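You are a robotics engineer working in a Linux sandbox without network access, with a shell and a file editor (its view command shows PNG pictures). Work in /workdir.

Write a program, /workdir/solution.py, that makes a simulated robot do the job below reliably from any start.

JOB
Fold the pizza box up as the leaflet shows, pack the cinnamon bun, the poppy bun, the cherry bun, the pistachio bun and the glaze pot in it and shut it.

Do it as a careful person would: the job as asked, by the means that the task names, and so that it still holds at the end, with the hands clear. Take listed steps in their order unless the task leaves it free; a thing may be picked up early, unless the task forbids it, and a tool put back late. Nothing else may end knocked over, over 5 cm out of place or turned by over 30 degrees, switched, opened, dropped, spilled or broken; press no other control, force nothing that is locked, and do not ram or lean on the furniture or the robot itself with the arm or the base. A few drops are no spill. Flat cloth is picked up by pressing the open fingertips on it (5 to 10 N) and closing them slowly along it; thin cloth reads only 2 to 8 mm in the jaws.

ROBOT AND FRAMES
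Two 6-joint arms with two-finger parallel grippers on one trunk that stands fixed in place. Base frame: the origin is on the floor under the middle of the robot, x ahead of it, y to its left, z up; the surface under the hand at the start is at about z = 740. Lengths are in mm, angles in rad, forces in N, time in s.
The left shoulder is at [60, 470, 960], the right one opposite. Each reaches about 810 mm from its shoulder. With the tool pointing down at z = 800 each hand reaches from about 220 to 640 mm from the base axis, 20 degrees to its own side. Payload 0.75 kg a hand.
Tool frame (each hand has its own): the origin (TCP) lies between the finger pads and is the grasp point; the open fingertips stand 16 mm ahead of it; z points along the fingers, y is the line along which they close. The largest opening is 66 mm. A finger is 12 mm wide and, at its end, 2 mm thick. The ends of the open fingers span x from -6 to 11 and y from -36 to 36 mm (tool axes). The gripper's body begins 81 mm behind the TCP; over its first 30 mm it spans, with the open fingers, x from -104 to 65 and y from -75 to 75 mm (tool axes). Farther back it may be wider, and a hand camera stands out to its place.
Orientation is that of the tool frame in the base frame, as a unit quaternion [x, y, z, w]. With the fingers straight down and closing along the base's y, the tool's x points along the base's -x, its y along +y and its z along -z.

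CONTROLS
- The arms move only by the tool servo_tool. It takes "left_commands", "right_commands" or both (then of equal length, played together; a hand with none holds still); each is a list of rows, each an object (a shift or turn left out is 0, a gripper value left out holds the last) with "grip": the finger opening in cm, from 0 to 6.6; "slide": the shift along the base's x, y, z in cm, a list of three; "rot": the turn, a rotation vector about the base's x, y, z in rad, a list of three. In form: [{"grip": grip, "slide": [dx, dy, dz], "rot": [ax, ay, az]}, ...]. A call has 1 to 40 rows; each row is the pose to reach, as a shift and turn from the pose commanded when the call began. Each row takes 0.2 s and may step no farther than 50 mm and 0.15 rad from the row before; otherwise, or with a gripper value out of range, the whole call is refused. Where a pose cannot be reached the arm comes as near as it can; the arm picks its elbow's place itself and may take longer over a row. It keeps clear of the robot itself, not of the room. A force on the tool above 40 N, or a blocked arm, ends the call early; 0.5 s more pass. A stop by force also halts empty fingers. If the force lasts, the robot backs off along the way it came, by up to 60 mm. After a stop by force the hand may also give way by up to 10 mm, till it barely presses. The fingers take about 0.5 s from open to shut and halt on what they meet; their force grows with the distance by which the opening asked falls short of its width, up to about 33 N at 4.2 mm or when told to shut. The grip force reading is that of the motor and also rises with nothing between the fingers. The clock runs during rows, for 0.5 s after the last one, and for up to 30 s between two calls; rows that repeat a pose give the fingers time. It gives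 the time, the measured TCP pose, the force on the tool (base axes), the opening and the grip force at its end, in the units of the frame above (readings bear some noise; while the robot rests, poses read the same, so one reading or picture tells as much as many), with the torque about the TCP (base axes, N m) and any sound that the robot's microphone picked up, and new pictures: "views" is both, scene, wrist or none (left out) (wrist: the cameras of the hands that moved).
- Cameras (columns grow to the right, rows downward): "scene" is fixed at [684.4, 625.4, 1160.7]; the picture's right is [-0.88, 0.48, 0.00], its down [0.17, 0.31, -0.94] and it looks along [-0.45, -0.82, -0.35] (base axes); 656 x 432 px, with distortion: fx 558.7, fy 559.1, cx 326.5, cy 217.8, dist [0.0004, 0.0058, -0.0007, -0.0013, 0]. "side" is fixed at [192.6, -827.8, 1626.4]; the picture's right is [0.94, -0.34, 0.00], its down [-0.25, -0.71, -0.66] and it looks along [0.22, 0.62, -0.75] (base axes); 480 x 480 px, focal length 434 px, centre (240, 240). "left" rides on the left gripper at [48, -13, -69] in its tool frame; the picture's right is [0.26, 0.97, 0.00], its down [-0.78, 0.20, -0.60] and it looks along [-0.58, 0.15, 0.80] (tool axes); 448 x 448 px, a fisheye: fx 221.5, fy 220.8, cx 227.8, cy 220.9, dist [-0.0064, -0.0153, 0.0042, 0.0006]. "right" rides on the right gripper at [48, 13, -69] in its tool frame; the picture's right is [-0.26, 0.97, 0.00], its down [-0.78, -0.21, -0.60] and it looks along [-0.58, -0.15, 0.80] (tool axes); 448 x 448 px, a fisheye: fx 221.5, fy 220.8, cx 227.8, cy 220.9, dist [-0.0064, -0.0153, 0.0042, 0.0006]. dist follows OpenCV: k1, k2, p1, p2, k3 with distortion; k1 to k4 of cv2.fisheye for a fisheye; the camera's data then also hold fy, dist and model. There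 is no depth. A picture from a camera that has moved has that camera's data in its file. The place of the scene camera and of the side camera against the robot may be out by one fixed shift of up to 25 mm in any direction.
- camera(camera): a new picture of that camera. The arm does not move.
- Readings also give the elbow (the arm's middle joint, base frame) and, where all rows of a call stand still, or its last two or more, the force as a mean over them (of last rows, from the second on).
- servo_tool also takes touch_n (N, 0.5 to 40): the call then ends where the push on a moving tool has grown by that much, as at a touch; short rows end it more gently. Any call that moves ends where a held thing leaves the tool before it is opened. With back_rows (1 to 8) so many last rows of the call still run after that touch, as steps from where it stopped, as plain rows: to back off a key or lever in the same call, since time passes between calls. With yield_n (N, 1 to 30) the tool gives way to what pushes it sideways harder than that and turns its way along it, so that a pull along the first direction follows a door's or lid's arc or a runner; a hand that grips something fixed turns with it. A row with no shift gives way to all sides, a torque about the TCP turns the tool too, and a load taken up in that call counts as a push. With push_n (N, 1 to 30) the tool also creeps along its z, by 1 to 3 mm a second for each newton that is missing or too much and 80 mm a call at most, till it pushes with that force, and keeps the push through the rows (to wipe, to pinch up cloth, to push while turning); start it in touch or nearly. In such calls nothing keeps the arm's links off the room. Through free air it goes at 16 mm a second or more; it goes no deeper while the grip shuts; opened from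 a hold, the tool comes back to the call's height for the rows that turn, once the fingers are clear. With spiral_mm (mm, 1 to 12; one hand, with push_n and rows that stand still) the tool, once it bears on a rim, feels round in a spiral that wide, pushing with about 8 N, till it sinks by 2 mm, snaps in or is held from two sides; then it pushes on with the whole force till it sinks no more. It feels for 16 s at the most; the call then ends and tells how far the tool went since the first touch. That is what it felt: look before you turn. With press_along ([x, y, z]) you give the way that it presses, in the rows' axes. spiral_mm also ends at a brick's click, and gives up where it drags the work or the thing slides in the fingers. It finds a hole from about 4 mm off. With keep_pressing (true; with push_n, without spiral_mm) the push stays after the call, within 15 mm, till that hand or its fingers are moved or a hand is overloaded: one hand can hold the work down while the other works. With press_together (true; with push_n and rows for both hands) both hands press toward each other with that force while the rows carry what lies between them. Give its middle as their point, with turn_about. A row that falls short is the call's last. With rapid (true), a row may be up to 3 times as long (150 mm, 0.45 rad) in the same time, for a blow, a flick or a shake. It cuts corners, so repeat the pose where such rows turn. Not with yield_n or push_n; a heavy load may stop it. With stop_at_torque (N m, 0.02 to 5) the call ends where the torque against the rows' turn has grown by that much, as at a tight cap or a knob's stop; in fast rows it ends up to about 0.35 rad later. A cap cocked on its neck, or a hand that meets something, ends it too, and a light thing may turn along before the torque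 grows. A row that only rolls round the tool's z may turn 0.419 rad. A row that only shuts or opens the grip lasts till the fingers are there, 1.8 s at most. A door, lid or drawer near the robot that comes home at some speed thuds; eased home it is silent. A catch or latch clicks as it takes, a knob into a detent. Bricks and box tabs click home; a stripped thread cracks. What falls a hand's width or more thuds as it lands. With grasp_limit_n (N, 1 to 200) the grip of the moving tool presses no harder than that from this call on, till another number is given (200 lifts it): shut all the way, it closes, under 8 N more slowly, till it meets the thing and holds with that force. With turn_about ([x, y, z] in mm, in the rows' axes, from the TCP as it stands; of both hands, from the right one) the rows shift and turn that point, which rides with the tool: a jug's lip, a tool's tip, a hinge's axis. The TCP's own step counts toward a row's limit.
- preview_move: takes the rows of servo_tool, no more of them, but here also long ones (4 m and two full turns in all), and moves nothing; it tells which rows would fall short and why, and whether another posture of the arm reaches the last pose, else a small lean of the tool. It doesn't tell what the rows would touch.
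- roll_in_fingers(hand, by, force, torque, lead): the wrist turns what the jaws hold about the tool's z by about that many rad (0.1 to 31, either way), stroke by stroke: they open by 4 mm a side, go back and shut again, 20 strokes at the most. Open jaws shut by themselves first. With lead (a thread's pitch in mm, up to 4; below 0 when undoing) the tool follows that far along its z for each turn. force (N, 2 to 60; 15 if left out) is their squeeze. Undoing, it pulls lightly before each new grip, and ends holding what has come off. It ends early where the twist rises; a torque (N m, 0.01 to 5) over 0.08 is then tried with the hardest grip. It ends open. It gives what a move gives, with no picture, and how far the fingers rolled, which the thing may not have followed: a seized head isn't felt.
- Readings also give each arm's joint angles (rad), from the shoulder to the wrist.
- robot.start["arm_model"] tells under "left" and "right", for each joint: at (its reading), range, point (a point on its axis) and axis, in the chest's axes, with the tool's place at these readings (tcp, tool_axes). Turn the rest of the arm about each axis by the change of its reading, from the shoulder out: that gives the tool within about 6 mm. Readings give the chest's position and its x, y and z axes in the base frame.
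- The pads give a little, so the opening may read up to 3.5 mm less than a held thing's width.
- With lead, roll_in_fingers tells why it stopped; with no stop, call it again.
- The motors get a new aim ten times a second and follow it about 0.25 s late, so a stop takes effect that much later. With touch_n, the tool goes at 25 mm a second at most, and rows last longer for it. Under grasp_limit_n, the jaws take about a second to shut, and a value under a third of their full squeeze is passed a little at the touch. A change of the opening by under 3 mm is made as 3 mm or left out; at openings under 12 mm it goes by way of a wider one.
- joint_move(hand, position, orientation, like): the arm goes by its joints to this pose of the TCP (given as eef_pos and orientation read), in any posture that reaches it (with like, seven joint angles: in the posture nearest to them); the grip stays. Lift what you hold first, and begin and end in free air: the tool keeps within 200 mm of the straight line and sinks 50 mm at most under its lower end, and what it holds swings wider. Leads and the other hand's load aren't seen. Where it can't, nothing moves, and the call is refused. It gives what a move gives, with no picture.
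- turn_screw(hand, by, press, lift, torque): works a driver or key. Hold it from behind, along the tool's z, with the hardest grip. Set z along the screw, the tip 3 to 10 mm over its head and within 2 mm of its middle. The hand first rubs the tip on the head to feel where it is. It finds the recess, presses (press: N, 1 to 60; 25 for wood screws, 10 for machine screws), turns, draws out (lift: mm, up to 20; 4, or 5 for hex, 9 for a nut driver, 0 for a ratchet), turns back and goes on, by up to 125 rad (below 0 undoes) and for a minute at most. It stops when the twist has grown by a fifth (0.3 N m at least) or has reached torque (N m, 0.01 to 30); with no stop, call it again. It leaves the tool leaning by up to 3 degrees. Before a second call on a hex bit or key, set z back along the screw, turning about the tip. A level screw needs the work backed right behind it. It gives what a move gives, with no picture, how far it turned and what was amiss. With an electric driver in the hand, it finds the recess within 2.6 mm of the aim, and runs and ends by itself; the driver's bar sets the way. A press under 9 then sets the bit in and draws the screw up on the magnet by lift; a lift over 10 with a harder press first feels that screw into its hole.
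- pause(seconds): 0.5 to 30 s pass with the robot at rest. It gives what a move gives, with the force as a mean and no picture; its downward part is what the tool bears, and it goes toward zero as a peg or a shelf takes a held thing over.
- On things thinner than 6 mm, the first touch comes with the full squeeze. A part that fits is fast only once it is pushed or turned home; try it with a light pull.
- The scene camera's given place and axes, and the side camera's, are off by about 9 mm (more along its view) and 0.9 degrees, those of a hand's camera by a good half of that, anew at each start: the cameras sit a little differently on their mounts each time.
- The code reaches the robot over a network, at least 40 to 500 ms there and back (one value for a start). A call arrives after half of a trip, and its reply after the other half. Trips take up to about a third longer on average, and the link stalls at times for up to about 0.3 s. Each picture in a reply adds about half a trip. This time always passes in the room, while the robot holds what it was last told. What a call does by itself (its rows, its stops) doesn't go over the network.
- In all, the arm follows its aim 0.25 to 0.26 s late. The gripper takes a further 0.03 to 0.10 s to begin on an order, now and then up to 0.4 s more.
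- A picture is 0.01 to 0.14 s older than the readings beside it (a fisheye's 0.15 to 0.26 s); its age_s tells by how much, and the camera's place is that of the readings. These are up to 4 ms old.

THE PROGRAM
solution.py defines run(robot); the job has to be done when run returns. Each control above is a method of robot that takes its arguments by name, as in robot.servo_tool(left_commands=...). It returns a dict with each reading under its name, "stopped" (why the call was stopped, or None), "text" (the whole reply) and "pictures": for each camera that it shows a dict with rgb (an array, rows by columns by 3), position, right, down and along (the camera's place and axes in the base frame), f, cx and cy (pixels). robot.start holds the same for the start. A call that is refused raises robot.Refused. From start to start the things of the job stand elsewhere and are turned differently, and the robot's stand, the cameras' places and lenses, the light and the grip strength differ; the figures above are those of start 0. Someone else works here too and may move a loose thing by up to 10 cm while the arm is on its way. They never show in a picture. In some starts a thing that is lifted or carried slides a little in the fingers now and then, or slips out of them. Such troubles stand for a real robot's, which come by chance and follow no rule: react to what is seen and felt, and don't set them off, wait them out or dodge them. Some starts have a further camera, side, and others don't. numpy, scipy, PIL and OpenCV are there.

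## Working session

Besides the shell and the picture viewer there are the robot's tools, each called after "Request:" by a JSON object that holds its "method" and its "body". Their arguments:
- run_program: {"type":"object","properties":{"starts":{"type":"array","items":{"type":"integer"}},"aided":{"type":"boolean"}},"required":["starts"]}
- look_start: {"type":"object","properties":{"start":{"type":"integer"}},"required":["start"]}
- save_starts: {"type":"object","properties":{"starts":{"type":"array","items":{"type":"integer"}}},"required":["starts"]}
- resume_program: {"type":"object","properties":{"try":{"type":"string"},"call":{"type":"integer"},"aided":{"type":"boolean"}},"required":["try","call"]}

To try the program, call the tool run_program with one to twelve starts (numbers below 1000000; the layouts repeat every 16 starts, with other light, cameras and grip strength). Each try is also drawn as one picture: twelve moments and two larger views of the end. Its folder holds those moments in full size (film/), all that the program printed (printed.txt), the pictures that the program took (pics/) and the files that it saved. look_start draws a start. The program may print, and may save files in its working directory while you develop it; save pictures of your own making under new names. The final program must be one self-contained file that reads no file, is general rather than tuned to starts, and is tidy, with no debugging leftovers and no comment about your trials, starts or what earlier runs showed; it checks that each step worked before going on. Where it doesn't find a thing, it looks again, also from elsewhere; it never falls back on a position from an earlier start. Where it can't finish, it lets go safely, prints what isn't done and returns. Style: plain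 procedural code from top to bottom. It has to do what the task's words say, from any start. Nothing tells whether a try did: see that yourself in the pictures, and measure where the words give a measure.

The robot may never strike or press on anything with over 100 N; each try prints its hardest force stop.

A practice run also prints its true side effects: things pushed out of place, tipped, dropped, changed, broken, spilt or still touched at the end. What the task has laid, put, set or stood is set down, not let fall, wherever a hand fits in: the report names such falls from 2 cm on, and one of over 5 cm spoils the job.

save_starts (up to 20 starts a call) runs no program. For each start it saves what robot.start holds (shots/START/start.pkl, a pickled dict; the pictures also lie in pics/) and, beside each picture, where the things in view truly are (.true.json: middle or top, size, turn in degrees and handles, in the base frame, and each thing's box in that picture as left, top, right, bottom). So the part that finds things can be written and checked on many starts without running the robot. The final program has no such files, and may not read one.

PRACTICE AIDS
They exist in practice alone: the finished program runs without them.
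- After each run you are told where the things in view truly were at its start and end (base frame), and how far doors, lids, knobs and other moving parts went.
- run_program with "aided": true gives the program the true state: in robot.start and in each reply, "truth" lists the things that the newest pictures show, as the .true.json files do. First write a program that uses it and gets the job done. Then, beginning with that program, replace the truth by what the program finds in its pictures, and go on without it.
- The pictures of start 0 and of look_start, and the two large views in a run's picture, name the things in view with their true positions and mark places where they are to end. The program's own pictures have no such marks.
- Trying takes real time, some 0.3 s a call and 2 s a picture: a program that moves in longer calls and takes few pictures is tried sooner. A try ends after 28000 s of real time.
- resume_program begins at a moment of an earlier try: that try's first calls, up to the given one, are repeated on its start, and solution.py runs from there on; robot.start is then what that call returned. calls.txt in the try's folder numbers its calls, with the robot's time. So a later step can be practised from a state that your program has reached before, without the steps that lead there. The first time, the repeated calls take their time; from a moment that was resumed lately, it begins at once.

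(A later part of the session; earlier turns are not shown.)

```bash
cd /workdir; cat see.py
```

```text
BOX = {"at": np.array([0.0, 0.0, TABLE]), "yaw": np.pi}
CARD = 3.0
OPEN = 66.0


def whole(half):
    return half + [(-x, y) for x, y in half[::-1]]


# The blank, laid flat with the floor's middle at the origin and the lid toward +y: each panel's parent and its
# outline, which begins and ends at the ends of its crease.
PANELS = {"floor": (None, whole([(91.5, -96.5), (91.5, 96.5)])),
          "front wall": ("floor", whole([(91.5, -96.5), (91.5, -149.5)])),
          "wall top": ("front wall", whole([(88.7, -149.5), (88.7, -156.3)])),
          "inner wall": ("wall top", whole([(88.7, -156.3), (86, -206), (67, -206), (66, -209), (34, -209), (33, -206)])),
          "back wall": ("floor", whole([(91.5, 96.5), (91.5, 149.7)])),
          "lid": ("back wall", whole([(87, 149.7), (87, 333.4)])),
          "flap": ("lid", whole([(81.5, 333.4), (70, 377.7)]))}
for word, sign in (("right", 1), ("left", -1)):
    for part, parent, outline in (
            ("side", "floor", [(91.5, -93.3), (144.5, -93.3), (144.5, 93.3), (91.5, 93.3)]),
            ("front ear", word + " side", [(94, -93.3), (94, -152.5), (132.5, -152.5), (142.5, -133), (142.5, -93.3)]),
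            ("back ear", word + " side", [(94, 93.3), (94, 152.5), (132.5, 152.5), (142.5, 133), (142.5, 93.3)]),
            ("wing", "lid", [(87, 156.5), (97, 159.5), (107, 168.5), (115, 180.5), (131.5, 206.5), (131.5, 309.5), (87, 326.5)])):
        PANELS[word + " " + part] = (parent, [(sign * x, y) for x, y in outline])
ANGLE = dict.fromkeys(PANELS, 0.0)
BLANK = {}
CAL_SPREAD = np.array([0.02, 0.01, 0.02, 0.04, 0.04, 0.04, 6, 6, 3, 6, 6, 6, 0.02, 0.02, 0.02])


def on_box(x, y, z=0.0):
    return BOX["at"] + rot_z(BOX["yaw"]) @ [x, y, z]


def box_way(x, y, z=0.0):
    return rot_z(BOX["yaw"]) @ [x, y, z]


def draw_blank():
    """Draws the flat blank as a map of panels and spreads marks along its cut edges and creases."""
    label, marks, hinges = np.full((1200, 640), -1, np.int32), [], []
    for index, (parent, outline) in enumerate(PANELS.values()):
        cv2.fillPoly(label, [np.round(2 * np.array(outline) + [320, 430]).astype(np.int32)], index)
    for index, (name, (parent, outline)) in enumerate(PANELS.items()):
        corners = np.c_[outline, np.zeros(len(outline))]
        children = [i for i, panel in enumerate(PANELS.values()) if panel[0] == name]
        for i, (a, b) in enumerate(zip(corners, np.roll(corners, -1, 0))):
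            out = np.cross(unit(b - a), UP) * np.sign(cv2.contourArea(np.float32(outline), True))
            crease, count = i == len(corners) - 1, int(np.linalg.norm(b - a) / 7)
            for point in (a + (b - a) * (k + 0.5) / count for k in range(count)):
                column, row = np.round(2 * (point + 1.2 * out)[:2] + [320, 430]).astype(int)
                if label[row, column] not in children:
                    marks.append((index, list(PANELS).index(parent) if crease and parent else index, point, out))
        hinges.append((a, np.cross(UP, out)))
    BLANK.update(zip(("panel", "partner", "point", "out"), map(np.array, zip(*marks))), label=label, hinges=hinges)


def panel_frames():
    """Axes and origin of each panel's middle plane, such that flat coordinates hold in it."""
    frames = {None: (rot_z(BOX["yaw"]), BOX["at"] + CARD / 2 * UP)}
    for (name, (parent, _)), (point, axis) in zip(PANELS.items(), BLANK["hinges"]):
        R, origin = frames[parent]
        folded = R @ cv2.Rodrigues(axis * ANGLE[name])[0]
        frames[name] = folded, origin + (R - folded) @ point
    return map(np.array, zip(*(frames[name] for name in PANELS)))


def eye(view):
    """Axes and place of the camera that took a picture."""
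    arm = ARM[view["hand"]]
    tip, R = true_pose(view["hand"], view["q"])
    axes = R @ arm["mount"][0] @ cv2.Rodrigues(arm["cal"][12:])[0]
    return axes @ cv2.Rodrigues(view["nudge"][3:])[0], tip + R @ (arm["mount"][1] + arm["cal"][9:12]) + axes @ view["nudge"][:3]


def pixels(view, points):
    axes, place = eye(view)
    x, y, z = np.moveaxis((points - place) @ axes, -1, 0)
    lens, radius = view["lens"], np.hypot(x, y) + 1e-9
    angle = np.minimum(np.arctan2(radius, z), 1.5)
    scale = angle * np.polyval(np.r_[lens["dist"][::-1], 1], angle ** 2) / radius
    return np.stack([lens["cx"] + lens["f"] * x * scale, lens["cy"] + lens["fy"] * y * scale], -1)


def sample(image, at):
    return map_coordinates(image, [at[..., 1], at[..., 0]], order=1)


def as_view(hand, q, picture):
    """Card is yellower than wood, which shows in "tint" whatever the shade; "free" is what the black hands leave of the picture."""
    rgb = picture["rgb"]
    logs = np.log(cv2.GaussianBlur(rgb.astype(np.float32), (0, 0), 0.7) + 4)
    red, green, blue = np.moveaxis(logs, -1, 0)
    black = ((red < np.log(48)) | ((red < np.log(85)) & (red - blue < 0.42))).astype(np.uint8)
    black = cv2.dilate(cv2.morphologyEx(black, cv2.MORPH_OPEN, np.ones((5, 5))), np.ones((7, 7)))
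    return {"hand": hand, "q": q, "nudge": np.zeros(6), "lens": picture, "logs": logs, "free": np.float32(1 - black),
            "tint": green - red - 0.45 * (blue - green), "light": (red + green) / 2}


def card_depth(place, points):
    """How far before these points (behind them, if below zero) the line of sight from a place first meets card."""
    axes, origins = panel_frames()
    start = np.einsum("pi,pij->pj", place - origins, axes)[:, None]
    ways = np.einsum("ni,pij->pnj", points - place, axes)
    part = -start[..., 2] / np.where(np.abs(ways[..., 2]) < 1e-6, 1e-6, ways[..., 2])
    column, row = np.moveaxis(np.clip(2 * (start + part[..., None] * ways)[..., :2] + [320.5, 430.5], 0, [639, 1199]).astype(int), -1, 0)
    met = (BLANK["label"][row, column] == np.arange(len(PANELS))[:, None]) & (part > 0)
    return (1 - np.where(met, part, np.inf).min(0)) * np.linalg.norm(points - place, axis=1)


def mark_points(index, face):
    """Marks of the blank on the card's inner (+1) or outer (-1) face; at a crease, where the two panels' faces meet."""
    axes, origins = panel_frames()
    own, normal, other = BLANK["panel"][index], axes[BLANK["panel"][index], :, 2], axes[BLANK["partner"][index], :, 2]
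    mitre = (normal + other) / np.maximum(1 + (normal * other).sum(1), 0.7)[:, None]
    return origins[own] + np.einsum("nij,nj->ni", axes[own], BLANK["point"][index]) + CARD / 2 * face[:, None] * mitre


def visible_marks(view, names=PANELS):
    """The marks on these panels that a picture should show: their numbers, the face on which they show, their pixels,
    the picture's direction across the edge, and whether card stands there against something else."""
    index = np.flatnonzero(np.isin(BLANK["panel"], [list(PANELS).index(name) for name in names]))
    axes, place = next(panel_frames())[BLANK["panel"][index]], eye(view)[1]
    middle, out = mark_points(index, np.zeros(len(index))), np.einsum("nij,nj->ni", axes, BLANK["out"][index])
    across = np.cross(np.cross(out, axes[:, :, 2]), middle - place)
    across *= (np.sign((across * out).sum(1)) / np.linalg.norm(across, axis=1))[:, None]
    bare = np.isinf(card_depth(place, middle + 4 * across)) & (BLANK["partner"][index] == BLANK["panel"][index])
    face = np.sign((np.where(bare[:, None], across, place - middle) * axes[:, :, 2]).sum(1))
    points = mark_points(index, face)
    at = pixels(view, points)
    along = pixels(view, points + np.cross(out, axes[:, :, 2])) - at
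    normal = along[:, ::-1] * [-1, 1] / np.linalg.norm(along, axis=1)[:, None]
    normal *= np.sign(((pixels(view, points + across) - at) * normal).sum(1))[:, None]
    facing = np.abs(((place - middle) * axes[:, :, 2]).sum(1)) / np.linalg.norm(place - middle, axis=1)
    keep = (card_depth(place, points + across) < 2 + 2 / (facing + 0.1)) & (sample(view["free"], at) > 0.99) & (np.linalg.norm(along, axis=1) > 0.2)
    keep &= (facing > 0.08) & (bare | (points[:, 2] > TABLE + 0.4 * CARD))
    return index[keep], face[keep], at[keep], normal[keep], bare[keep]


def edges_across(view, at, normal, bare, reach):
    """Offsets, up to reach pixels either way, and strengths of the edges found across each mark."""
    offsets = np.arange(-reach - 3, reach + 3.1, 0.5)
    grid = at[:, None, None] + offsets[:, None, None] * normal[:, None, None] + np.arange(-3, 3.1, 1.5)[:, None] * (normal[:, ::-1] * [-1, 1])[:, None, None]
    tint, light = sample(view["tint"], grid).mean(2), sample(view["light"], grid).mean(2)
    shading = np.maximum(gaussian_filter1d(light, 2.6, order=2) / 0.003, np.abs(gaussian_filter1d(light, 2.0, order=1)) / 0.02)
    strength = np.maximum(np.where(bare[:, None], -gaussian_filter1d(tint, 2.4, order=1) / 0.006, shading), 0)
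    before, here, after = strength[:, 5:-7], strength[:, 6:-6], strength[:, 7:-5]
    peak = (here > before) & (here >= after) & (sample(view["free"], grid[:, 6:-6, 2]) > 0.99)
    return offsets[6:-6] + peak * 0.25 * (before - after) / np.minimum(before - 2 * here + after, -1e-9), peak * here ** 3 / (0.4 + here ** 3)


def agreement(views, names=PANELS, blur=1.0):
    """For each mark of these panels in sight, how well an edge in the picture bears it out, from 0 to 1."""
    rates = []
    for view in views:
        offsets, strengths = edges_across(view, *visible_marks(view, names)[2:], int(2.5 * blur + 1))
        rates.append((strengths * np.exp(-0.5 * (offsets / blur) ** 2)).max(1))
    return np.concatenate(rates)


def fit_edges(views, unknowns, blurs, names=PANELS):
    """Adjusts unknowns, given as (holder, key, expected value, spread), till the box's edges lie on those in the pictures."""
    spread = np.array([unknown[3] for unknown in unknowns])
    for blur in blurs:
        marks = [visible_marks(view, names) for view in views]
        found = [edges_across(view, *seen[2:], int(2.5 * blur + 1)) for view, seen in zip(views, marks)]
        offsets, strengths = (np.concatenate(part) for part in zip(*found))
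        slopes = []
        for holder, key, _, size in unknowns:
            holder[key] += size / 1000
            slopes.append(np.concatenate([((pixels(view, mark_points(index, face)) - at) * normal).sum(1) * 1000
                                          for view, (index, face, at, normal, _) in zip(views, marks)]))
            holder[key] -= size / 1000
        slopes, change = np.array(slopes).T, np.zeros(len(unknowns))
        pull = np.array([expected - holder[key] for holder, key, expected, _ in unknowns]) / spread
        for _ in range(5):
            weights = strengths * np.exp(-0.5 * ((offsets - (slopes @ change)[:, None]) / blur) ** 2)
            total = weights.sum(1)
            weighted = slopes.T * (total / (total + 0.15) / (2 * blur) ** 2)
            change = np.linalg.solve(weighted @ slopes + np.eye(len(change)), weighted @ ((weights * offsets).sum(1) / (total + 1e-9)) + pull)
        for (holder, key, _, size), part in zip(unknowns, change):
            holder[key] += part * size


def box_unknowns():
    return [(BOX["at"], 0, BOX["at"][0], 30.0), (BOX["at"], 1, BOX["at"][1], 30.0), (BOX, "yaw", BOX["yaw"], 0.2)]


def nudge_unknowns(views, shift, swing):
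    return [(view["nudge"], i, 0.0, shift if i < 3 else swing) for view in views for i in range(6)]


def search_box(views, reach, swing, stride):
    """Tries places and turns around the box's last known one for the best contrast of tint along its outline."""
    steps = np.arange(-reach, reach + 1, stride)
    shifts = np.stack(np.meshgrid(steps, steps, [0]), -1).reshape(-1, 1, 3)
    turns, score = np.arange(-swing, swing + 1e-3, stride / 220), 0
    for view in views:
        index = np.arange(0, len(BLANK["panel"]), 2)
        middle = mark_points(index, np.zeros(len(index)))
        out = stride * np.einsum("nij,nj->ni", next(panel_frames())[BLANK["panel"][index]], BLANK["out"][index])
        place = eye(view)[1] if reach < 150 else BOX["at"] + 1e4 * UP
        outline = np.isinf(card_depth(place, middle + out)) & np.isfinite(card_depth(place, middle - out))
        tint, rates = np.where(view["free"] > 0, cv2.GaussianBlur(view["tint"], (0, 0), 1.2), np.nan), []
        for angle in turns:
            inside, outside = (pixels(view, (points[outline] - BOX["at"]) @ rot_z(angle).T + BOX["at"] + shifts) for points in (middle - out, middle + out))
            inside, outside = (cv2.remap(tint, np.float32(at), None, cv2.INTER_NEAREST, borderValue=np.nan) for at in (inside, outside))
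            rates.append(np.nansum(np.clip((inside - outside) / 0.07, -1, 1) - 0.2, axis=1))
        score = score + np.array(rates)
    best = np.unravel_index(score.argmax(), score.shape)
    BOX["at"], BOX["yaw"] = BOX["at"] + shifts[best[1], 0], (BOX["yaw"] + turns[best[0]]) % (2 * np.pi)
    return score.max()
```

```bash
cd /workdir; cat look.py; cat dbg.py; cat tmp/full.py
```

```text
def view_pose(target, slope, heading, distance):
    """The pose from which a hand's camera sees a point clear of the fingers; slope is the run of its sight per unit of fall."""
    R = tool_axes(np.r_[0.7 * np.asarray(slope), -1], (np.cos(heading), np.sin(heading), 0)) @ rot_y(0.12)
    return target - distance * unit(np.r_[slope, -1]) - R @ [48, 0, -85], R


def can_view(hand, pose):
    return pose[0][2] > TABLE + 90 and 260 < pose[0][0] < 420 + (pose[0][2] - TABLE) and leeway(hand, [pose, (pose[0] + 30 * UP, pose[1])]) > 0.03


def photograph(hand, pose=None):
    if pose:
        travel(hand, *pose, OPEN)
    wait(0.6)
    return as_view(hand, ARM[hand]["q"], NOW["robot"].camera(camera=hand)["pictures"][hand])


def park(hand):
    travel(hand, np.array([340, 400 if hand == "left" else -480, TABLE + 220]), tool_axes(-UP, (0, 1, 0)))


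def align(view):
    """Shifts the camera of a picture, whose place is known only roughly, till it shows the box where that is thought to be."""
    at, yaw, (axes, place) = BOX["at"], BOX["yaw"], eye(view)
    search_box([view], 60, 0.1, 10)
    back = rot_z(yaw - BOX["yaw"])
    view["nudge"][:] = np.r_[(at + back @ (place - BOX["at"]) - place) @ axes, turn_between(np.eye(3), axes.T @ back @ axes)]
    BOX["at"], BOX["yaw"] = at, yaw
    fit_edges([view], nudge_unknowns([view], 20, 0.06), (10, 7, 5, 3, 2, 1.5))


def calibrate(hand, span, count):
    """Learns how a hand and its camera truly lie from pictures of the box, taken from many sides; span is the stretch of
    the box to look at. The right hand also settles where the box is."""
    arm, views, chance = ARM[hand], [], np.random.default_rng(0)
    for k in range(2 * count):
        poses = [view_pose(on_box(chance.uniform(-40, 40), chance.uniform(*span)), chance.uniform(-0.75, 0.75, 2),
                           chance.uniform(0, 2 * np.pi), chance.uniform(215, 300)) for _ in range(150)]
        poses = [pose for pose in poses if can_view(hand, pose) and abs(joints_for(hand, *pose)[5]) < 2.3][:25]
        taken = np.array([view["q"] for view in views] or [arm["q"]])
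        view = photograph(hand, max(poses, key=lambda pose: np.linalg.norm((joints_for(hand, *pose) - taken) * [3, 3, 2, 2, 2, 0.6], axis=1).min()))
        align(view)
        rates = agreement([view])
        note("%.0f" % (100 * rates.mean()))
        if len(rates) > 120 and rates.mean() > 0.3:
            views.append(view)
        if len(views) == count:
            break
    unknowns = [(arm["cal"], i, 0.0, spread) for i, spread in enumerate(CAL_SPREAD)] + (box_unknowns() if hand == "right" else [])
    for slack, blurs in ((4, (2, 2)), (1, (2, 1.5, 1.2, 1))):
        fit_edges(views, unknowns + nudge_unknowns(views, 0.5 * slack, 0.003 * slack), blurs)
    arm["aim"] = true_pose(hand)
    return views


def family(name):
    """A panel and all that hangs on it."""
    return [name] + [member for child, (parent, _) in PANELS.items() if parent == name for member in family(child)]


def scan_angle(views, name, low, high):
    """Sets a crease to the angle, in degrees between low and high, that the pictures bear out best."""
    rated = []
    for ANGLE[name] in np.radians(np.arange(low, high + 1, 3)):
        rated.append(((agreement(views, family(name), 1.5) - 0.3).sum(), ANGLE[name]))
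    ANGLE[name] = max(rated)[1]


def track(views, ranges):
    """Fits the box's place and its creases to pictures; the creases in ranges may have changed a lot. Tells whether it fits."""
    before, steady = (BOX["at"].copy(), BOX["yaw"], dict(ANGLE)), [name for name in PANELS if not any(name in family(loose) for loose in ranges)]
    for reach, swing, stride in ((36, 0.11, 6), (130, 0.6, 10)):
        search_box(views, reach, swing, stride)
        fit_edges(views, box_unknowns(), (6, 4, 2.5, 1.5), steady)
        for name, (low, high) in ranges.items():
            scan_angle(views, name, low, high)
        creases = [(ANGLE, name, angle, 0.1 if name in ranges else 0.04) for name, angle in ANGLE.items() if name in ranges or angle > 0.05]
        fit_edges(views, box_unknowns() + creases + nudge_unknowns(views, 0.7, 0.004), (2.5, 1.5, 1.2, 1))
        NOW["fit"] = agreement(views).mean()
        if NOW["fit"] > 0.25:
            return True
        BOX["at"], BOX["yaw"] = before[0].copy(), before[1]
        ANGLE.update(before[2])
    return False


def take_views(hand, target, slopes, distance=250):
    """Pictures of a point from about these directions, as far as the hand can get there."""
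    views = []
    for slope in slopes:
        rated = []
        for share in (1, 0.7, 0.4, 0, -0.4, -0.8):
            for heading in np.radians(np.arange(0, 360, 30)):
                for further in (0, 50):
                    away = np.r_[unit(target[:2] - (60, 470 if hand == "left" else -470)), 0]
                    pose = view_pose(target, (max(share, 0) * slope - min(share, 0) * away)[:2], heading, distance + further)
                    if can_view(hand, pose):
                        rated.append((share - further / 400 - 0.1 * np.abs(joints_for(hand, *pose) - ARM[hand]["q"]).max(), len(rated), pose))
        if rated:
            views.append(photograph(hand, max(rated)[2]))
    return views


def look_at(name, ranges=None, hand="right"):
    """Finds the box again from two pictures of one of its panels, and that panel's angle; looks from elsewhere if need be."""
    ranges = {name: (0, 105)} if ranges is None else ranges
    outline = np.array(PANELS[name][1])
    for distance, spin in ((250, 0), (330, 0.8), (330, -2.4)):
        target = on_box(*np.clip(outline.mean(0), [-100, -110], [100, 340]), 15)
        out = rot_z(spin) @ box_way(*np.cross(BLANK["hinges"][list(PANELS).index(name)][1], UP))
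        along = np.cross(UP, out)
        along *= np.sign(along @ (target - (60, 470 if hand == "left" else -470, 0)))
        note("", ("look", name))
        views = take_views(hand, target, (-0.65 * out + 0.15 * along, 0.3 * out + 0.6 * along), distance)
        if views and track(views, ranges):
            return views
    raise Stuck("the box is not to be seen")


GROUND = np.stack(np.meshgrid(np.arange(100, 800, 4.0), np.arange(-900, 500, 4.0), [TABLE]), -1)[:, :, 0]
CHART = {}


def chart_table(views):
    """Maps how far each spot lies inside the table's edge, and how far from anything but the box that is on it."""
    hues, under = [], np.zeros(GROUND.shape[:2], bool)
    for view in views:
        at, place = np.float32(pixels(view, GROUND)), eye(view)[1]
        card = np.isfinite(card_depth(place, GROUND.reshape(-1, 3))).reshape(under.shape)
        card = cv2.dilate(card.astype(np.uint8), np.ones((5, 5))) > 0
        hidden = card | (sample(view["free"], at) < 0.99) | (np.linalg.norm(GROUND - place, axis=2) > 2.2 * (place[2] - TABLE))
        hues.append(np.ma.array(np.diff(cv2.remap(view["logs"], at, None, cv2.INTER_LINEAR)), mask=np.dstack([hidden] * 2)))
        under |= card
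    hue = np.ma.median(np.ma.stack(hues), 0).filled(np.nan)
    wood = (np.abs(hue - np.nanmedian(hue[under], 0) + [0, 0.05]) < [0.11, 0.18]).all(2)
    parts = cv2.connectedComponents(cv2.morphologyEx(wood.astype(np.uint8), cv2.MORPH_OPEN, np.ones((4, 4))) | (under & np.isnan(hue[..., 0])))[1]
    joined = parts == np.bincount(parts[parts > 0]).argmax()
    table = cv2.fillConvexPoly(np.zeros(under.shape, np.uint8), cv2.convexHull(cv2.findNonZero((joined & wood).astype(np.uint8))), 1)
    things = cv2.morphologyEx(cv2.erode(table, np.ones((7, 7))) & ~joined, cv2.MORPH_OPEN, np.ones((3, 3)))
    CHART["inside"] = 4 * (cv2.distanceTransform(table, cv2.DIST_L2, 5) - cv2.distanceTransform(1 - table, cv2.DIST_L2, 5))
    CHART["clear"] = 4 * (cv2.distanceTransform(1 - things, cv2.DIST_L2, 5) - cv2.distanceTransform(things, cv2.DIST_L2, 5))


def charted(kind, points):
    return sample(CHART[kind] + 500, (points[..., :2] - GROUND[0, 0, :2]) / 4) - 500

import pickle, traceback, base64, zlib, time
np.set_printoptions(precision=1,suppress=True,linewidth=200)
TR={};LOG=[];DB={'calls':0,'gauge':(0j,1+0j),'fresh':[],'heard':[],'tag':None,'fix':True,'cp':{}}
def alias(n):
    n=n[10:]
    return 'flap' if 'flap' in n else n.replace('lid wing','wing')
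def short(n): return ''.join(w[0] for w in n.split())
class Spy:
    def __init__(s,r): s.r=r; s.start=r.start; s.Refused=r.Refused; s.got(r.start)
    def got(s,o):
        if 'truth' in o:
            DB['fresh']=[t['name'] for t in o['truth']]
            for t in o['truth']: TR[t['name']]={**t,'call':DB['calls']}
        DB['heard']+=[l[7:] for l in o.get('text','').split('\n') if l.startswith('heard')]
    def __getattr__(s,name):
        def call(**k):
            DB['calls']+=1; o=getattr(s.r,name)(**k); s.got(o)
            if name!='camera': DB['moved']=DB['calls']
            if name=='camera' and k['camera'] in ARM:
                hand=k['camera']; p=o['pictures'][hand]
                LOG.append(dict(hand=hand,q=ARM[hand]['q'].copy(),cal=ARM[hand]['cal'].copy(),mount=ARM[hand]['mount'],tag=DB['tag'],truth=dict(TR),fresh=DB['fresh'],call=DB['calls'],gauge=DB['gauge'],
                    box=(BOX['at'].copy(),BOX['yaw']),angle=dict(ANGLE),t=NOW['reply']['time_s'],pic={**{k:v for k,v in p.items() if k!='rgb'},'png':cv2.imencode('.png',p['rgb'])[1]}))
            return o
        return call
def dump(): pickle.dump(LOG,open('log.pkl','wb')); pickle.dump(DB['cp'],open('cp.pkl','wb'))
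def true_angles(): return {alias(k):t['now'] for k,t in TR.items() if 'now' in t}
def mine(p): return DB['gauge'][0]+DB['gauge'][1]*complex(*p[:2])
def true_box(since):
    A=true_angles(); loc={'pizza box':0,'pizza box right side':91.5,'pizza box left side':-91.5,'pizza box front wall':-96.5j,'pizza box back wall':96.5j}
    if abs(A.get('back wall',0))<3 and abs(A.get('lid',0))<3: loc.update({'pizza box lid':149.7j,'pizza box lid flap':333.2j,'pizza box right lid wing':87+241.5j,'pizza box left lid wing':-87+241.5j})
    P=[(v,mine(TR[k].get('pivot',TR[k]['centre']))) for k,v in loc.items() if k in TR and TR[k]['call']>=since]
    if len(P)<2: return None
    a,b=np.array(P).T; r=((b-b.mean())*np.conj(a-a.mean())).sum(); r/=abs(r); c=b.mean()-r*a.mean()
    return np.array([c.real,c.imag,TABLE]),np.angle(r)%(2*np.pi)
def tangle(name):
    A=true_angles()
    return A.get(name,0)+(0.88*A.get('inner wall',0) if name=='wall top' and ANGLE['inner wall']<.1 else 0)
def note(tag,what=None):
    A=true_angles(); a=''
    if isinstance(what,tuple) and what[0]=='look': DB['tag']=what[1]; DB['since']=DB['calls']+1; return
    if what=='heard': a=str(DB['heard']); DB['heard']=[]
    elif not TR or what is None: pass
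    elif what=='roll': a='%.0f/%.0f/%.0f'%tuple(A.get(k,0) for k in ('front wall','wall top','inner wall'))
    elif what=='lid': a=':'+'/'.join('%.0f'%A.get(k,-99) for k in ('back wall','lid','flap','right wing','left wing'))
    elif isinstance(what,tuple):
        s='right' if what[0]>0 else 'left'; a='%.0f/%.0f'%(A.get('%s %s ear'%(s,'front' if what[1]<0 else 'back'),0),A.get(s+' side',0))
    else: a='=%.0f'%tangle(what)
    print(tag+a,end=' ')
_track=track
def track(views,ranges,*a,**k):
    ok=_track(views,ranges,*a,**k); LOG[-1].update(ranges=ranges,nviews=len(views),since=DB.get('since',0))
    print('\n|'+' '.join('%s %.0f'%(short(n),np.degrees(ANGLE[n]))+('(%.0f)'%tangle(n) if TR else '') for n in ranges),'f%.0f'%(100*NOW['fit']),end=' ')
    tb=true_box(DB.get('since',0)) if TR else None
    if tb:
        c=on_box(*np.mean(PANELS[DB['tag']][1],0)) if DB['tag'] in PANELS else BOX['at']
        e=c-tb[0]-rot_z(tb[1]-BOX['yaw'])@(c-BOX['at']); print('e%.1f,%.1f,%.1f'%(e[0],e[1],np.degrees(BOX['yaw']-tb[1])),end=' ')
        if DB['fix'] and np.linalg.norm(e)>6: BOX['at'],BOX['yaw']=tb; print('FIXBOX',end=' '); ok=True
    if TR and DB['fix']:
        for n in PANELS:
            key=[k for k in TR if alias(k)==n and TR[k]['call']>=DB.get('since',0)]
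            if key and n!='inner wall' and abs(np.degrees(ANGLE[n])-tangle(n))>(6 if n in ranges else 12): print('FIX %s %.0f>%.0f'%(short(n),np.degrees(ANGLE[n]),tangle(n)),end=' '); ANGLE[n]=np.radians(tangle(n))
    return ok
_calibrate=calibrate
def calibrate(hand,*a):
    DB['tag']='cal'; since=DB['calls']; vs=_calibrate(hand,*a); c=ARM[hand]['cal']
    print('\ncal',np.degrees(c[:6]),c[6:12],np.degrees(c[12:]),np.abs([v['nudge'] for v in vs]).max(0)*[1,1,1,57,57,57],end=' ')
    if TR and hand=='right':
        DB['gauge']=(0j,1+0j); at,yaw=true_box(since); r=np.exp(1j*(BOX['yaw']-yaw)); DB['gauge']=(complex(*BOX['at'][:2])-r*complex(*at[:2]),r)
        print('gauge',BOX['at'][:2]-at[:2],'%.1f'%np.degrees(BOX['yaw']-yaw),end=' ')
    return vs
def checkpoint(tag):
    follow({'right':[step(*ARM['right']['aim'])]})
    DB['cp'][tag]=DB['calls'],zlib.compress(pickle.dumps((ARM,BOX,ANGLE,{k:np.float16(v) for k,v in CHART.items()},DB['gauge'],THINGS)))
    print('\nCP %s call %d t=%.0f box %d,%d y%.0f'%(tag,DB['calls'],NOW['reply']['time_s'],*BOX['at'][:2],np.degrees(BOX['yaw'])),end=' ')
def restore(robot,blob):
    NOW['robot']=robot; NOW['reply']=robot.start; draw_blank(); a,b,c,d,DB['gauge'],THINGS[:]=pickle.loads(zlib.decompress(base64.b64decode(blob)))
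    ARM.update(a); BOX.update(b); ANGLE.update(c); CHART.update({k:np.float32(v) for k,v in d.items()})
def er(h,tag=''):
    p,R=true_pose(h); f=lambda v:','.join('%.0f'%x for x in v); print(tag,h[0],'e',f(p-ARM[h]['aim'][0]),'F',f(NOW['reply'][h+'_force']),'w',ARM[h]['width'],end=' |')
def guarded(robot,f):
    try: f(Spy(robot))
    except Stuck as e: print('\nSTUCK',e)
    except Exception: print(traceback.format_exc()[-700:])
    dump()
def diag(name,tag=''):
    p,R=true_pose('right'); (x,y),(dx,dy)=FLAPS[name][:2]; out=box_way(dx,dy); c=on_box(x,y); w=ARM['right']['width']
    f=sorted([p+R@[3.5-5*np.tanh(12*R[2,0]),s*w/2,0] for s in (1,-1)],key=lambda v:v@out); F=np.array(NOW['reply']['right_force'])
    print('\n%s tl%.0f in %.1f,%.1f out %.1f,%.1f w%.1f g%.0f F%.0f,%.0f a%.1f'%(tag,1000*tilt_at(name),(f[0]-c)@out,f[0][2]-TABLE,(f[1]-c)@out,f[1][2]-TABLE,w,NOW['reply']['right_gripper_force'],F@out,F[2],tangle(name)),end=' ')
def stage1(robot):
    begin(robot); draw_blank()
    for h in ARM: jump(h,*true_pose(h))
    park('left'); DB['tag']='survey'
    down=tool_axes(-UP,(0,1,0))
    sv=[photograph('right',(np.array([400,y,TABLE+290]),down@rot_y(-0.1)@rot_x(r))) for y,r in ((-450,0.1),(-130,-0.35),(-200,0))]
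    BOX['at']=np.array([420.,-150,TABLE]); print('%.0f'%search_box(sv[2:],220,np.pi,14),end=' ')
    vs=calibrate('right',(-100,250),13)
    chart_table(sv+vs); checkpoint('sides')
    raise_flap('right side',80); raise_flap('left side',80); checkpoint('ears')
    for n in ('right front ear','left front ear','left back ear','right back ear'): turn_ear_in(n)
    checkpoint('V'); raise_flap('wall top',70); raise_flap('front wall',27); checkpoint('roll')
    stage2()
def stage2():
    make_room('front wall',[('left',50,-96.5),('clear',50,-165),('clear',0,-165),('right',0,5)],0,20)
    park('right'); calibrate('left',(-120,0),12); park('left')
    look_at('front wall',{'front wall':(10,60)}); checkpoint('roll2')
    roll_over(); park('left')
    ANGLE.update({n:np.pi/2 for n in PANELS if 'front' in n or 'side' in n or n in ('wall top','inner wall')})
    look_at('front wall',{}); checkpoint('wings')
    for n in ('flap','right wing','left wing'): raise_flap(n,77)
    make_room('front wall',[('clear',90,-118),('clear',0,-118),('clear',-90,-118),('right',0,200)],5,1000,0.3); checkpoint('pack')
def run(robot): guarded(robot,stage1)
```

```bash
cd /workdir; cat fold.py
```

```text
# Flaps that are raised off the table: the middle of the crease, the way the flap points, its width, and the places
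# along the crease where a hand may take it.
FLAPS = {"right side": ((91.5, 0), (1, 0), 53.0, (0, -40, 40)), "left side": ((-91.5, 0), (-1, 0), 53.0, (0, -40, 40)),
         "right wing": ((87, 258), (1, 0), 44.5, (0, -25, 25)), "left wing": ((-87, 258), (-1, 0), 44.5, (0, -25, 25)),
         "flap": ((0, 333.4), (0, 1), 44.3, (0, -35, 35)),
         "wall top": ((0, -149.5), (0, -1), 56.0, (0,)), "front wall": ((0, -96.5), (0, -1), 56.0, (0, -25, -50))}


def finger_at(point, R, offset, grip=None, force=None):
    """The step that puts the jaws' lowest corner, offset mm along their closing line, at a point."""
    return step(point - R @ [3.5 - 5 * np.tanh(12 * R[2, 0]), offset, 0], R, grip, force)


def flap_step(hold, tilt, u, z, offset, grip=None, press=0.0):
    """The hand tilts inward over a flap's crease. The point of the jaws that lies offset mm inward of their middle
    is u mm outside the crease and z mm over the table."""
    name, flip, lean, along = hold
    (x, y), (dx, dy) = FLAPS[name][:2]
    out = box_way(dx, dy)
    R = tool_axes(np.sin(tilt) * out - np.cos(tilt) * UP, flip * out) @ rot_y(lean)
    return finger_at(on_box(x + along * dy, y + along * dx, z) + u * out, R, -flip * offset, grip, -press * UP)


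PINCH_POSES = [(0, 25, 65, 0), (0, 25, 10, 0), (0, 0, 28, 0), (0.3, -8, 27, 0), (0.6, -16, 24, 0), (0.87, -21, 19, 0), (0.87, -35, 3, 4)]


def flap_hold(name, poses, hand="right"):
    """The best way for a hand to go through these poses at a flap, and its leeway."""
    rated = []
    for lean in (0, -0.17, 0.17, -0.35, 0.35):
        for along in FLAPS[name][3]:
            for flip in (1, -1):
                hold = (name, flip, lean, along)
                room = leeway(hand, [flap_step(hold, *pose) for pose in poses])
                rated.append((min(room, 0.12) - 0.15 * abs(lean) - abs(along) / 2000, room, hold))
    return max(rated)[:0:-1]


def come_down(pose, grip, clear=20):
    """Brings the right hand to just over a pose, trims it there and lowers it."""
    travel("right", pose[0] + clear * UP, pose[1], grip, TABLE + 110)
    settle("right")
    return move("right", pose[0], speed=50)


def tilt_at(name):
    along = true_pose("right")[1][:, 2]
    return np.arctan2(along @ box_way(*FLAPS[name][1]), -along[2])


def outer_height(name):
    tip, R = true_pose("right")
    return tip[2] + np.sign(R[:, 1] @ box_way(*FLAPS[name][1])) * R[2, 1] * ARM["right"]["width"] / 2


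def bite(name):
    """The outer finger slides over the table up to the flap's edge, the inner one stands on the card inside the crease,
    and the hand squeezes and tilts, which lifts the edge; then it lets the flap spring back."""
    arm, size, angle = ARM["right"], FLAPS[name][2], max(ANGLE[name], 0)
    flat = angle < np.radians(6)
    top = np.radians(33 if flat else 42 if name == "front wall" else 48)
    hold = flap_hold(name, [(-0.08, -5, 70, 33), (-0.08, -5, 3, 33)] + [(t, -18, 3, 30) for t in (top / 3, top / 1.5, top)])[0]
    reach = size * np.cos(angle) + 2 * np.sin(angle)
    width = min(OPEN, reach + (30 if name == "front wall" else 13))
    inset, level = width - reach, -0.04

    def sliding(u, press):
        return flap_step(hold, -0.085, reach + u, 0, -width / 2, width, press)

    def standing(tilt, w, grip, press):
        return flap_step(hold, tilt, -inset - 5, CARD, w / 2, grip, press)
    away = 8 + (name == "front wall") * max(0, 56 * np.cos(angle + ANGLE["wall top"]) - 3)
    come_down(sliding(away, 3), width, 15 + size * np.sin(angle) + 50 * (name == "front wall"))
    follow({"right": [sliding(u, 3) for u in np.r_[away, np.arange(away, -4.5, -3), -5]] + [sliding(-5, 18)] * 2})
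    if flat:
        ground = outer_height(name)
        for _ in range(4):
            follow({"right": [standing(level, width, width, 20)] * 2})
            gap = outer_height(name) - ground
            note("g%.1f" % gap)
            if gap > 0.15:
                level -= (gap - 0.2) / width
                break
            level += 0.015
    if follow({"right": [standing(level, width, width, 20)] * 2 + [standing(level, width - 1, width - 12, 21)] * 4}, grasp_limit_n=11):
        note("c%.0f" % (arm["width"] - width))
        inside = np.clip(arm["width"] + 1.5 - reach, 1, inset)
        tilts = np.r_[-0.02, 0.02, np.linspace(0, top, int(top / 0.08) + 1)[1:]]
        rise = np.minimum(np.sin(angle) + (3 + inside * np.sin(tilts)) / size, 0.8)
        widths = size * np.sqrt(1 - rise ** 2) + inside * np.cos(tilts)
        widths += np.linspace(arm["width"] - widths[0], -3 * top, len(tilts))
        if follow({"right": [standing(t, w, w - 9 - 8 * t, 21 - 8 * t) for t, w in zip(tilts, widths)]}) and (arm["width"] > widths[-1] - 9 or not flat):
            wait(4)
        note("t%.0f" % (arm["width"] - widths[-1]), name)
    tilt = tilt_at(name)
    follow({"right": [standing(tilt, w, w, 6) for w in np.linspace(arm["width"], OPEN, 5)] + [standing(tilt, OPEN, OPEN, 6)]
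            + [standing(t, OPEN, OPEN, 6) for t in np.linspace(tilt, 0, 8)]})
    move("right", arm["aim"][0] + 70 * UP, grip=OPEN)


def pinch_over(name):
    """Stands a half raised flap upright between the fingers and holds it bent far inward, so that it springs back to upright."""
    arm, size, angle = ARM["right"], FLAPS[name][2], ANGLE[name]
    hold = flap_hold(name, PINCH_POSES)[0]
    top, overlap = np.radians(55 if name == "wall top" else 52), 0.34 * size
    high = 0.9 * size + 2 - overlap
    low = np.clip(size * np.sin(angle) + 2 - overlap, CARD + 1, high)
    inner, outer = (low - 3) / np.tan(angle) - 2, size * np.cos(angle) + 2
    middle = (inner + outer) / 2
    come_down(flap_step(hold, 0, middle, low, 0), abs(outer - inner) + 16, overlap + 15)
    follow({"right": [flap_step(hold, 0, middle, low, 0, 0)] * 3
            + [flap_step(hold, 0, middle * (1 - u), low + (high - low) * u, 0, 0) for u in np.linspace(0, 1, 9)[1:]]
            + [flap_step(hold, 0, 0, high, 0, 0)] * 2 + [flap_step(hold, 0, 0, high - 2, 0, 0, 6)] * 2}, grasp_limit_n=200)
    note("r%.1f" % arm["width"], name)
    radius = true_pose("right")[0][2] - TABLE - 1.5

    def pinched(t, press):
        return flap_step(hold, t, -radius * np.sin(t), 1.5 + radius * np.cos(t) + 4 * (name == "wall top") * min(1, t / 0.5), 0, 0, press)
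    if 0.8 < arm["width"] < 4:
        follow({"right": [pinched(t, 6) for t in np.linspace(0, top, 10)] + [pinched(top, 6)]})
        wait(7)
        note("o", name)
        follow({"right": [pinched(t, 2) for t in np.linspace(tilt_at(name), 0.1, 7)]})
    move("right", arm["aim"][0], grip=30 if arm["width"] < 4 else OPEN, hold=3)
    move("right", arm["aim"][0] - 60 * arm["aim"][1][:, 2])


def ear_step(corner, flip, degrees, width, z=CARD, press=0.0):
    """One finger stands on the floor inside a corner; the other is swung round it, from outside the side wall inward.
    The hand first leans back, so that the standing finger props the side wall, and at the end away from that wall."""
    sx, sy = corner

    def ahead(a):
        return box_way(-sx * np.sin(np.radians(a)), sy * np.cos(np.radians(a)))
    way, bias = ahead(degrees - 90), 0.08 * flip * sx * sy
    lean = np.interp(degrees, (75, 150), (-0.1, 0.27)) + bias
    upright = np.interp(-bias, (-0.1, 0.27), (75, 150))
    R = tool_axes(0.06 * way - np.tan(lean) * ahead(degrees) - UP, flip * way)
    point = on_box(65.5 * sx, 51.7 * sy, z) - 5 * (1 - np.tanh(12 * lean)) * ahead(upright)
    return finger_at(point, R, -flip * width / 2, width if width > 3 else 0, -press * UP)


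EAR_SWEEP = [(a, np.interp(a, (66, 80, 95, 120, 135, 150), (66, 57, 44, 25, 14, 2))) for a in range(30, 151, 6)]


def ear_hold(corner):
    return max((leeway("right", [ear_step(corner, flip, *EAR_SWEEP[0], 75)] + [ear_step(corner, flip, *s) for s in EAR_SWEEP[::2]]), flip)
               for flip in (1, -1))[::-1]


def fold_ear(corner):
    arm = ARM["right"]
    flip, room = ear_hold(corner)
    travel("right", *ear_step(corner, flip, *EAR_SWEEP[0], 75)[:2], OPEN, TABLE + 90)
    settle("right")
    follow({"right": line(arm["aim"], ear_step(corner, flip, *EAR_SWEEP[0]), 70) + [ear_step(corner, flip, *EAR_SWEEP[0], press=18)] * 2})
    for i in range(0, len(EAR_SWEEP), 4):
        follow({"right": [ear_step(corner, flip, *s, press=20) for s in EAR_SWEEP[i:i + 4]]}, grasp_limit_n=200)
    wait(5)
    note("e", corner)
    follow({"right": [ear_step(corner, flip, *s, press=12) for s in ((144, 11), (138, 19), (132, 27), (126, 34), (120, 41), (114, 47), (108, 53))]})
    move("right", arm["aim"][0] + 75 * UP)


def drag_box(at):
    """Presses the fingertips on the box's floor and draws it over the table to a new place."""
    old = BOX["at"].copy()
    count = int(np.linalg.norm(at - old) / 12) + 1

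    def plan(closing, lean, spot):
        R = tool_axes(-UP, box_way(*closing)) @ rot_y(lean)
        path = [finger_at(old + (at - old) * u + box_way(0, spot, CARD), R, 0, 20, -18 * UP) for u in np.arange(count + 1) / count]
        return min(leeway("right", path[::3] + path[-1:]), 0.12) - 0.15 * abs(lean) - spot / 2000, path
    path = max((plan(closing, lean, spot) for closing in ((1, 0), (-1, 0), (0, 1), (0, -1))
                for lean in (0, -0.3, 0.3) for spot in (0, 50)), key=lambda rated: rated[0])[1]
    come_down(path[0], 20)
    follow({"right": path[:1] * 2 + path + path[-1:]})
    move("right", path[-1][0] + 70 * UP)
    BOX["at"] = at


def slide_box(walls, at, yaw):
    """Takes one of these standing walls between the fingers and slides the box over the table to a new place."""
    old, old_yaw = BOX["at"].copy(), BOX["yaw"]
    count = int(max(np.linalg.norm(at - old) / 14, abs(yaw - old_yaw) / 0.04)) + 1

    def plan(hold):
        path, tilt = [], ANGLE[hold[0]] + 0.05 - np.pi / 2
        for u in np.arange(count + 1) / count:
            BOX["at"], BOX["yaw"] = old + (at - old) * u, old_yaw + (yaw - old_yaw) * u
            path.append(flap_step(hold, tilt, -28 * np.sin(tilt), 28 * np.cos(tilt), 0, 0))
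        return min(leeway("right", path[::3] + path[-1:]), 0.12) - 0.15 * abs(hold[2]) - abs(hold[3]) / 2000, path
    path = max((plan((name, flip, lean, along)) for name in walls for lean in (0, -0.3, 0.3) for along in FLAPS[name][3] for flip in (1, -1)),
               key=lambda rated: rated[0])[1]
    tip, R = path[0][:2]
    travel("right", tip - 45 * R[:, 2], R, 40, TABLE + 110)
    settle("right")
    move("right", tip, speed=70)
    follow({"right": [path[0]] * 4 + path + path[-1:]}, grasp_limit_n=200)
    move("right", path[-1][0], grip=30, hold=2)
    move("right", path[-1][0] - 50 * path[-1][1][:, 2])


def room_at(needs, gap, at, yaw):
    """The least margin, in mm, with the box at these places. A need is a kind and a point of the box: the right or the
    left hand has to reach it, the table has to be under it, or it has to be clear; the card keeps a gap from other things."""
    def spots(points):
        return at[:, None] + np.array(points, float) @ rot_z(yaw).T
    index = np.arange(0, len(BLANK["panel"]), 3)
    card = (mark_points(index, np.zeros(len(index))) - BOX["at"]) @ rot_z(BOX["yaw"])
    margins = [charted("clear", spots(card)) - gap + 15 * (card[:, 2] > 20), charted("inside", spots([(80, -80, 0), (80, 80, 0), (0, 240, 0)]))]
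    for kind, x, y in needs:
        spot = spots([(x, y, 0)])
        reach = np.hypot(spot[..., 0] - 60, spot[..., 1] - (470 if kind == "left" else -470))
        margins.append(615 - reach if kind == "left" else np.min([590 - reach, reach - 230, spot[..., 0] - 205], 0) if kind == "right" else charted(kind, spot))
    return np.hstack(margins).min(1)


def best_place(needs, gap, turnable, pull):
    """The place and turn that leave the most room, drawn toward the left shoulder by pull, on a way that is clear."""
    old, old_yaw, rated = BOX["at"], BOX["yaw"], []
    places = np.stack(np.meshgrid(np.arange(300, 540, 6.0), np.arange(-420, 60, 6.0), [TABLE]), -1).reshape(-1, 3)
    for yaw in np.pi + np.radians(np.arange(-18, 25, 6)) if turnable else [old_yaw]:
        way = np.min([room_at([], 3, old + (places - old) * u, old_yaw + (yaw - old_yaw) * u) for u in (0.25, 0.5, 0.75)], 0)
        rates = (np.minimum(room_at(needs, gap, places, yaw), 5 if pull else 40) + 3 * np.minimum(way, 0) - 25 * abs(yaw - np.pi)
                 - 0.02 * np.linalg.norm(places - old, axis=1) - pull * np.hypot(places[:, 0] - 60, places[:, 1] - 470))
        rated.append((rates.max(), yaw, places[rates.argmax()]))
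    return max(rated)[:0:-1]


def make_room(name, needs, gap, enough=0.0, pull=0.0):
    """Moves the box, if it has too little room for the next piece of work, and looks at the named panel again."""
    for _ in range(3):
        walls = [wall for wall in ("right side", "left side") if ANGLE[wall] > 1.1]
        room = room_at(needs, gap, BOX["at"][None], BOX["yaw"])[0]
        if room > enough and (abs(BOX["yaw"] - np.pi) < 0.45 or not walls):
            return
        at, yaw = best_place(needs, gap, bool(walls), pull)
        note("[room %.0f>%.0f to %d,%d y%.0f]" % (room, room_at(needs, gap, at[None], yaw)[0], at[0], at[1], np.degrees(yaw)))
        if np.linalg.norm(at - BOX["at"]) < 9 and abs(yaw - BOX["yaw"]) < 0.06:
            return
        if walls:
            slide_box(walls, at, yaw)
        else:
            drag_box(at)
        look_at(name, {})


def raise_flap(name, least):
    """Works at a flap, by the means that suits its angle, till it keeps at least that many degrees."""
    crease, out, size = np.array(FLAPS[name][0]), np.array(FLAPS[name][1]), FLAPS[name][2]
    needs = [("right", *crease), ("right", *crease + 0.6 * size * out), ("inside", *crease + (size + 14) * out), ("clear", *crease + (size + 36) * out)]
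    for _ in range(14):
        look_at(name)
        if ANGLE[name] > np.radians(least):
            return
        make_room(name, needs, 18)
        if ANGLE[name] < np.radians(29):
            bite(name)
        else:
            pinch_over(name)
    raise Stuck("the %s does not stay up" % name)


def turn_ear_in(name):
    corner = 1 if "right" in name else -1, 1 if "back" in name else -1
    for _ in range(4):
        look_at(name)
        if ANGLE[name] > np.radians(72):
            return
        make_room(name, [("right", 65 * corner[0], 52 * corner[1]), ("clear", 150 * corner[0], 80 * corner[1])], 8)
        fold_ear(corner)
    raise Stuck("the %s does not stay in" % name)


def hold_floor(y, press):
    """The right hand's fingertips hold the box's floor down, the hand leaning back over the lid."""
    rated = []
    for lean in (0.5, 0.35):
        R = tool_axes(box_way(0, -np.sin(lean), -np.cos(lean)), box_way(1, 0))
        R = R if R[:, 0] @ box_way(0, -1) > 0 else R @ rot_z(np.pi)
        pose = finger_at(on_box(0, y, CARD), R, 0, 40, -press * UP)
        rated.append((min(leeway("right", [pose]), 0.1) + lean / 10, pose))
    pose = max(rated, key=lambda r: r[0])[1]
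    come_down(pose, 40, 30)
    follow({"right": [pose] * 3})


def roll_over():
    """While the right hand holds the floor, the left hand's outer finger brings the front wall upright. Its inner finger
    then folds the inner wall down over the ears, and the jaws close on the doubled wall till its tabs are home."""
    arm, name, slant = ARM["left"], "front wall", 0.6
    hold = flap_hold(name, [(-slant, 45, 90, -33), (-slant, 40, 30, -33), (-slant, 0, 47, -33), (-0.3, 0, 44, -20), (0, 0, 22, 0)], "left")[0]

    def ploughing(wall, gap=0, back=0):
        offset = 2 + gap + max(0, 10 * np.sin(wall + slant - np.pi / 2))
        u = 58.5 * np.cos(wall) + (back - 10) * np.sin(slant) + offset * np.cos(slant)
        z = 1.5 + 58.5 * np.sin(wall) + (back - 10) * np.cos(slant) - offset * np.sin(slant)
        return flap_step(hold, -slant, u, z, -OPEN / 2, OPEN)

    def folding(slope):
        degrees = np.degrees(slope)
        tilt = np.interp(degrees, (165, 215), (slant, 0))
        lever = np.interp(degrees, (180, 250), (25, 45))
        u = -6.5 + lever * np.cos(slope) + 1.5 * np.sin(slope)
        z = np.interp(degrees, (150, 190), (57, 54)) + lever * np.sin(slope) - 1.5 * np.cos(slope)
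        width = (1.5 - u) / np.cos(tilt)
        return flap_step(hold, -tilt, u, z, width / 2, width, np.interp(degrees, (165, 220), (0, 8)))

    def between(a, b, count):
        return [step(a[0] + (b[0] - a[0]) * u, b[1], a[2] + (b[2] - a[2]) * u) for u in np.arange(1, count + 1) / count]
    start = ANGLE[name]
    hold_floor(5, 18)
    travel("left", *ploughing(start, 7, 65)[:2], OPEN, TABLE + 130)
    settle("left")
    move("left", ploughing(start, 7)[0], speed=60)
    path = [ploughing(wall) for wall in np.linspace(start, np.pi / 2, 11)] + [ploughing(np.pi / 2)]
    path += between(path[-1], folding(np.radians(165)), 8) + [folding(slope) for slope in np.radians(np.arange(170, 251, 5))]
    for i in range(0, len(path), 6):
        if not follow({"left": path[i:i + 6]}, grasp_limit_n=200):
            break
        note("", "roll")
    for width in (21, 18, 15, 12, 10, 9, 9, 9):
        follow({"left": [flap_step(hold, 0, 1.5, 9, -max(width, arm["width"] - 2) / 2, width - 3, 4)] * 3}, grasp_limit_n=200)
    note("w%.1f" % arm["width"], "roll")
    follow({"left": [flap_step(hold, 0, 1.5, 9, -width / 2, width, 2) for width in (14, 18, 22, 26, 30)]})
    note("", "heard")
    move("left", arm["aim"][0] - 85 * arm["aim"][1][:, 2])
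    move("right", ARM["right"]["aim"][0] + 90 * UP)
```

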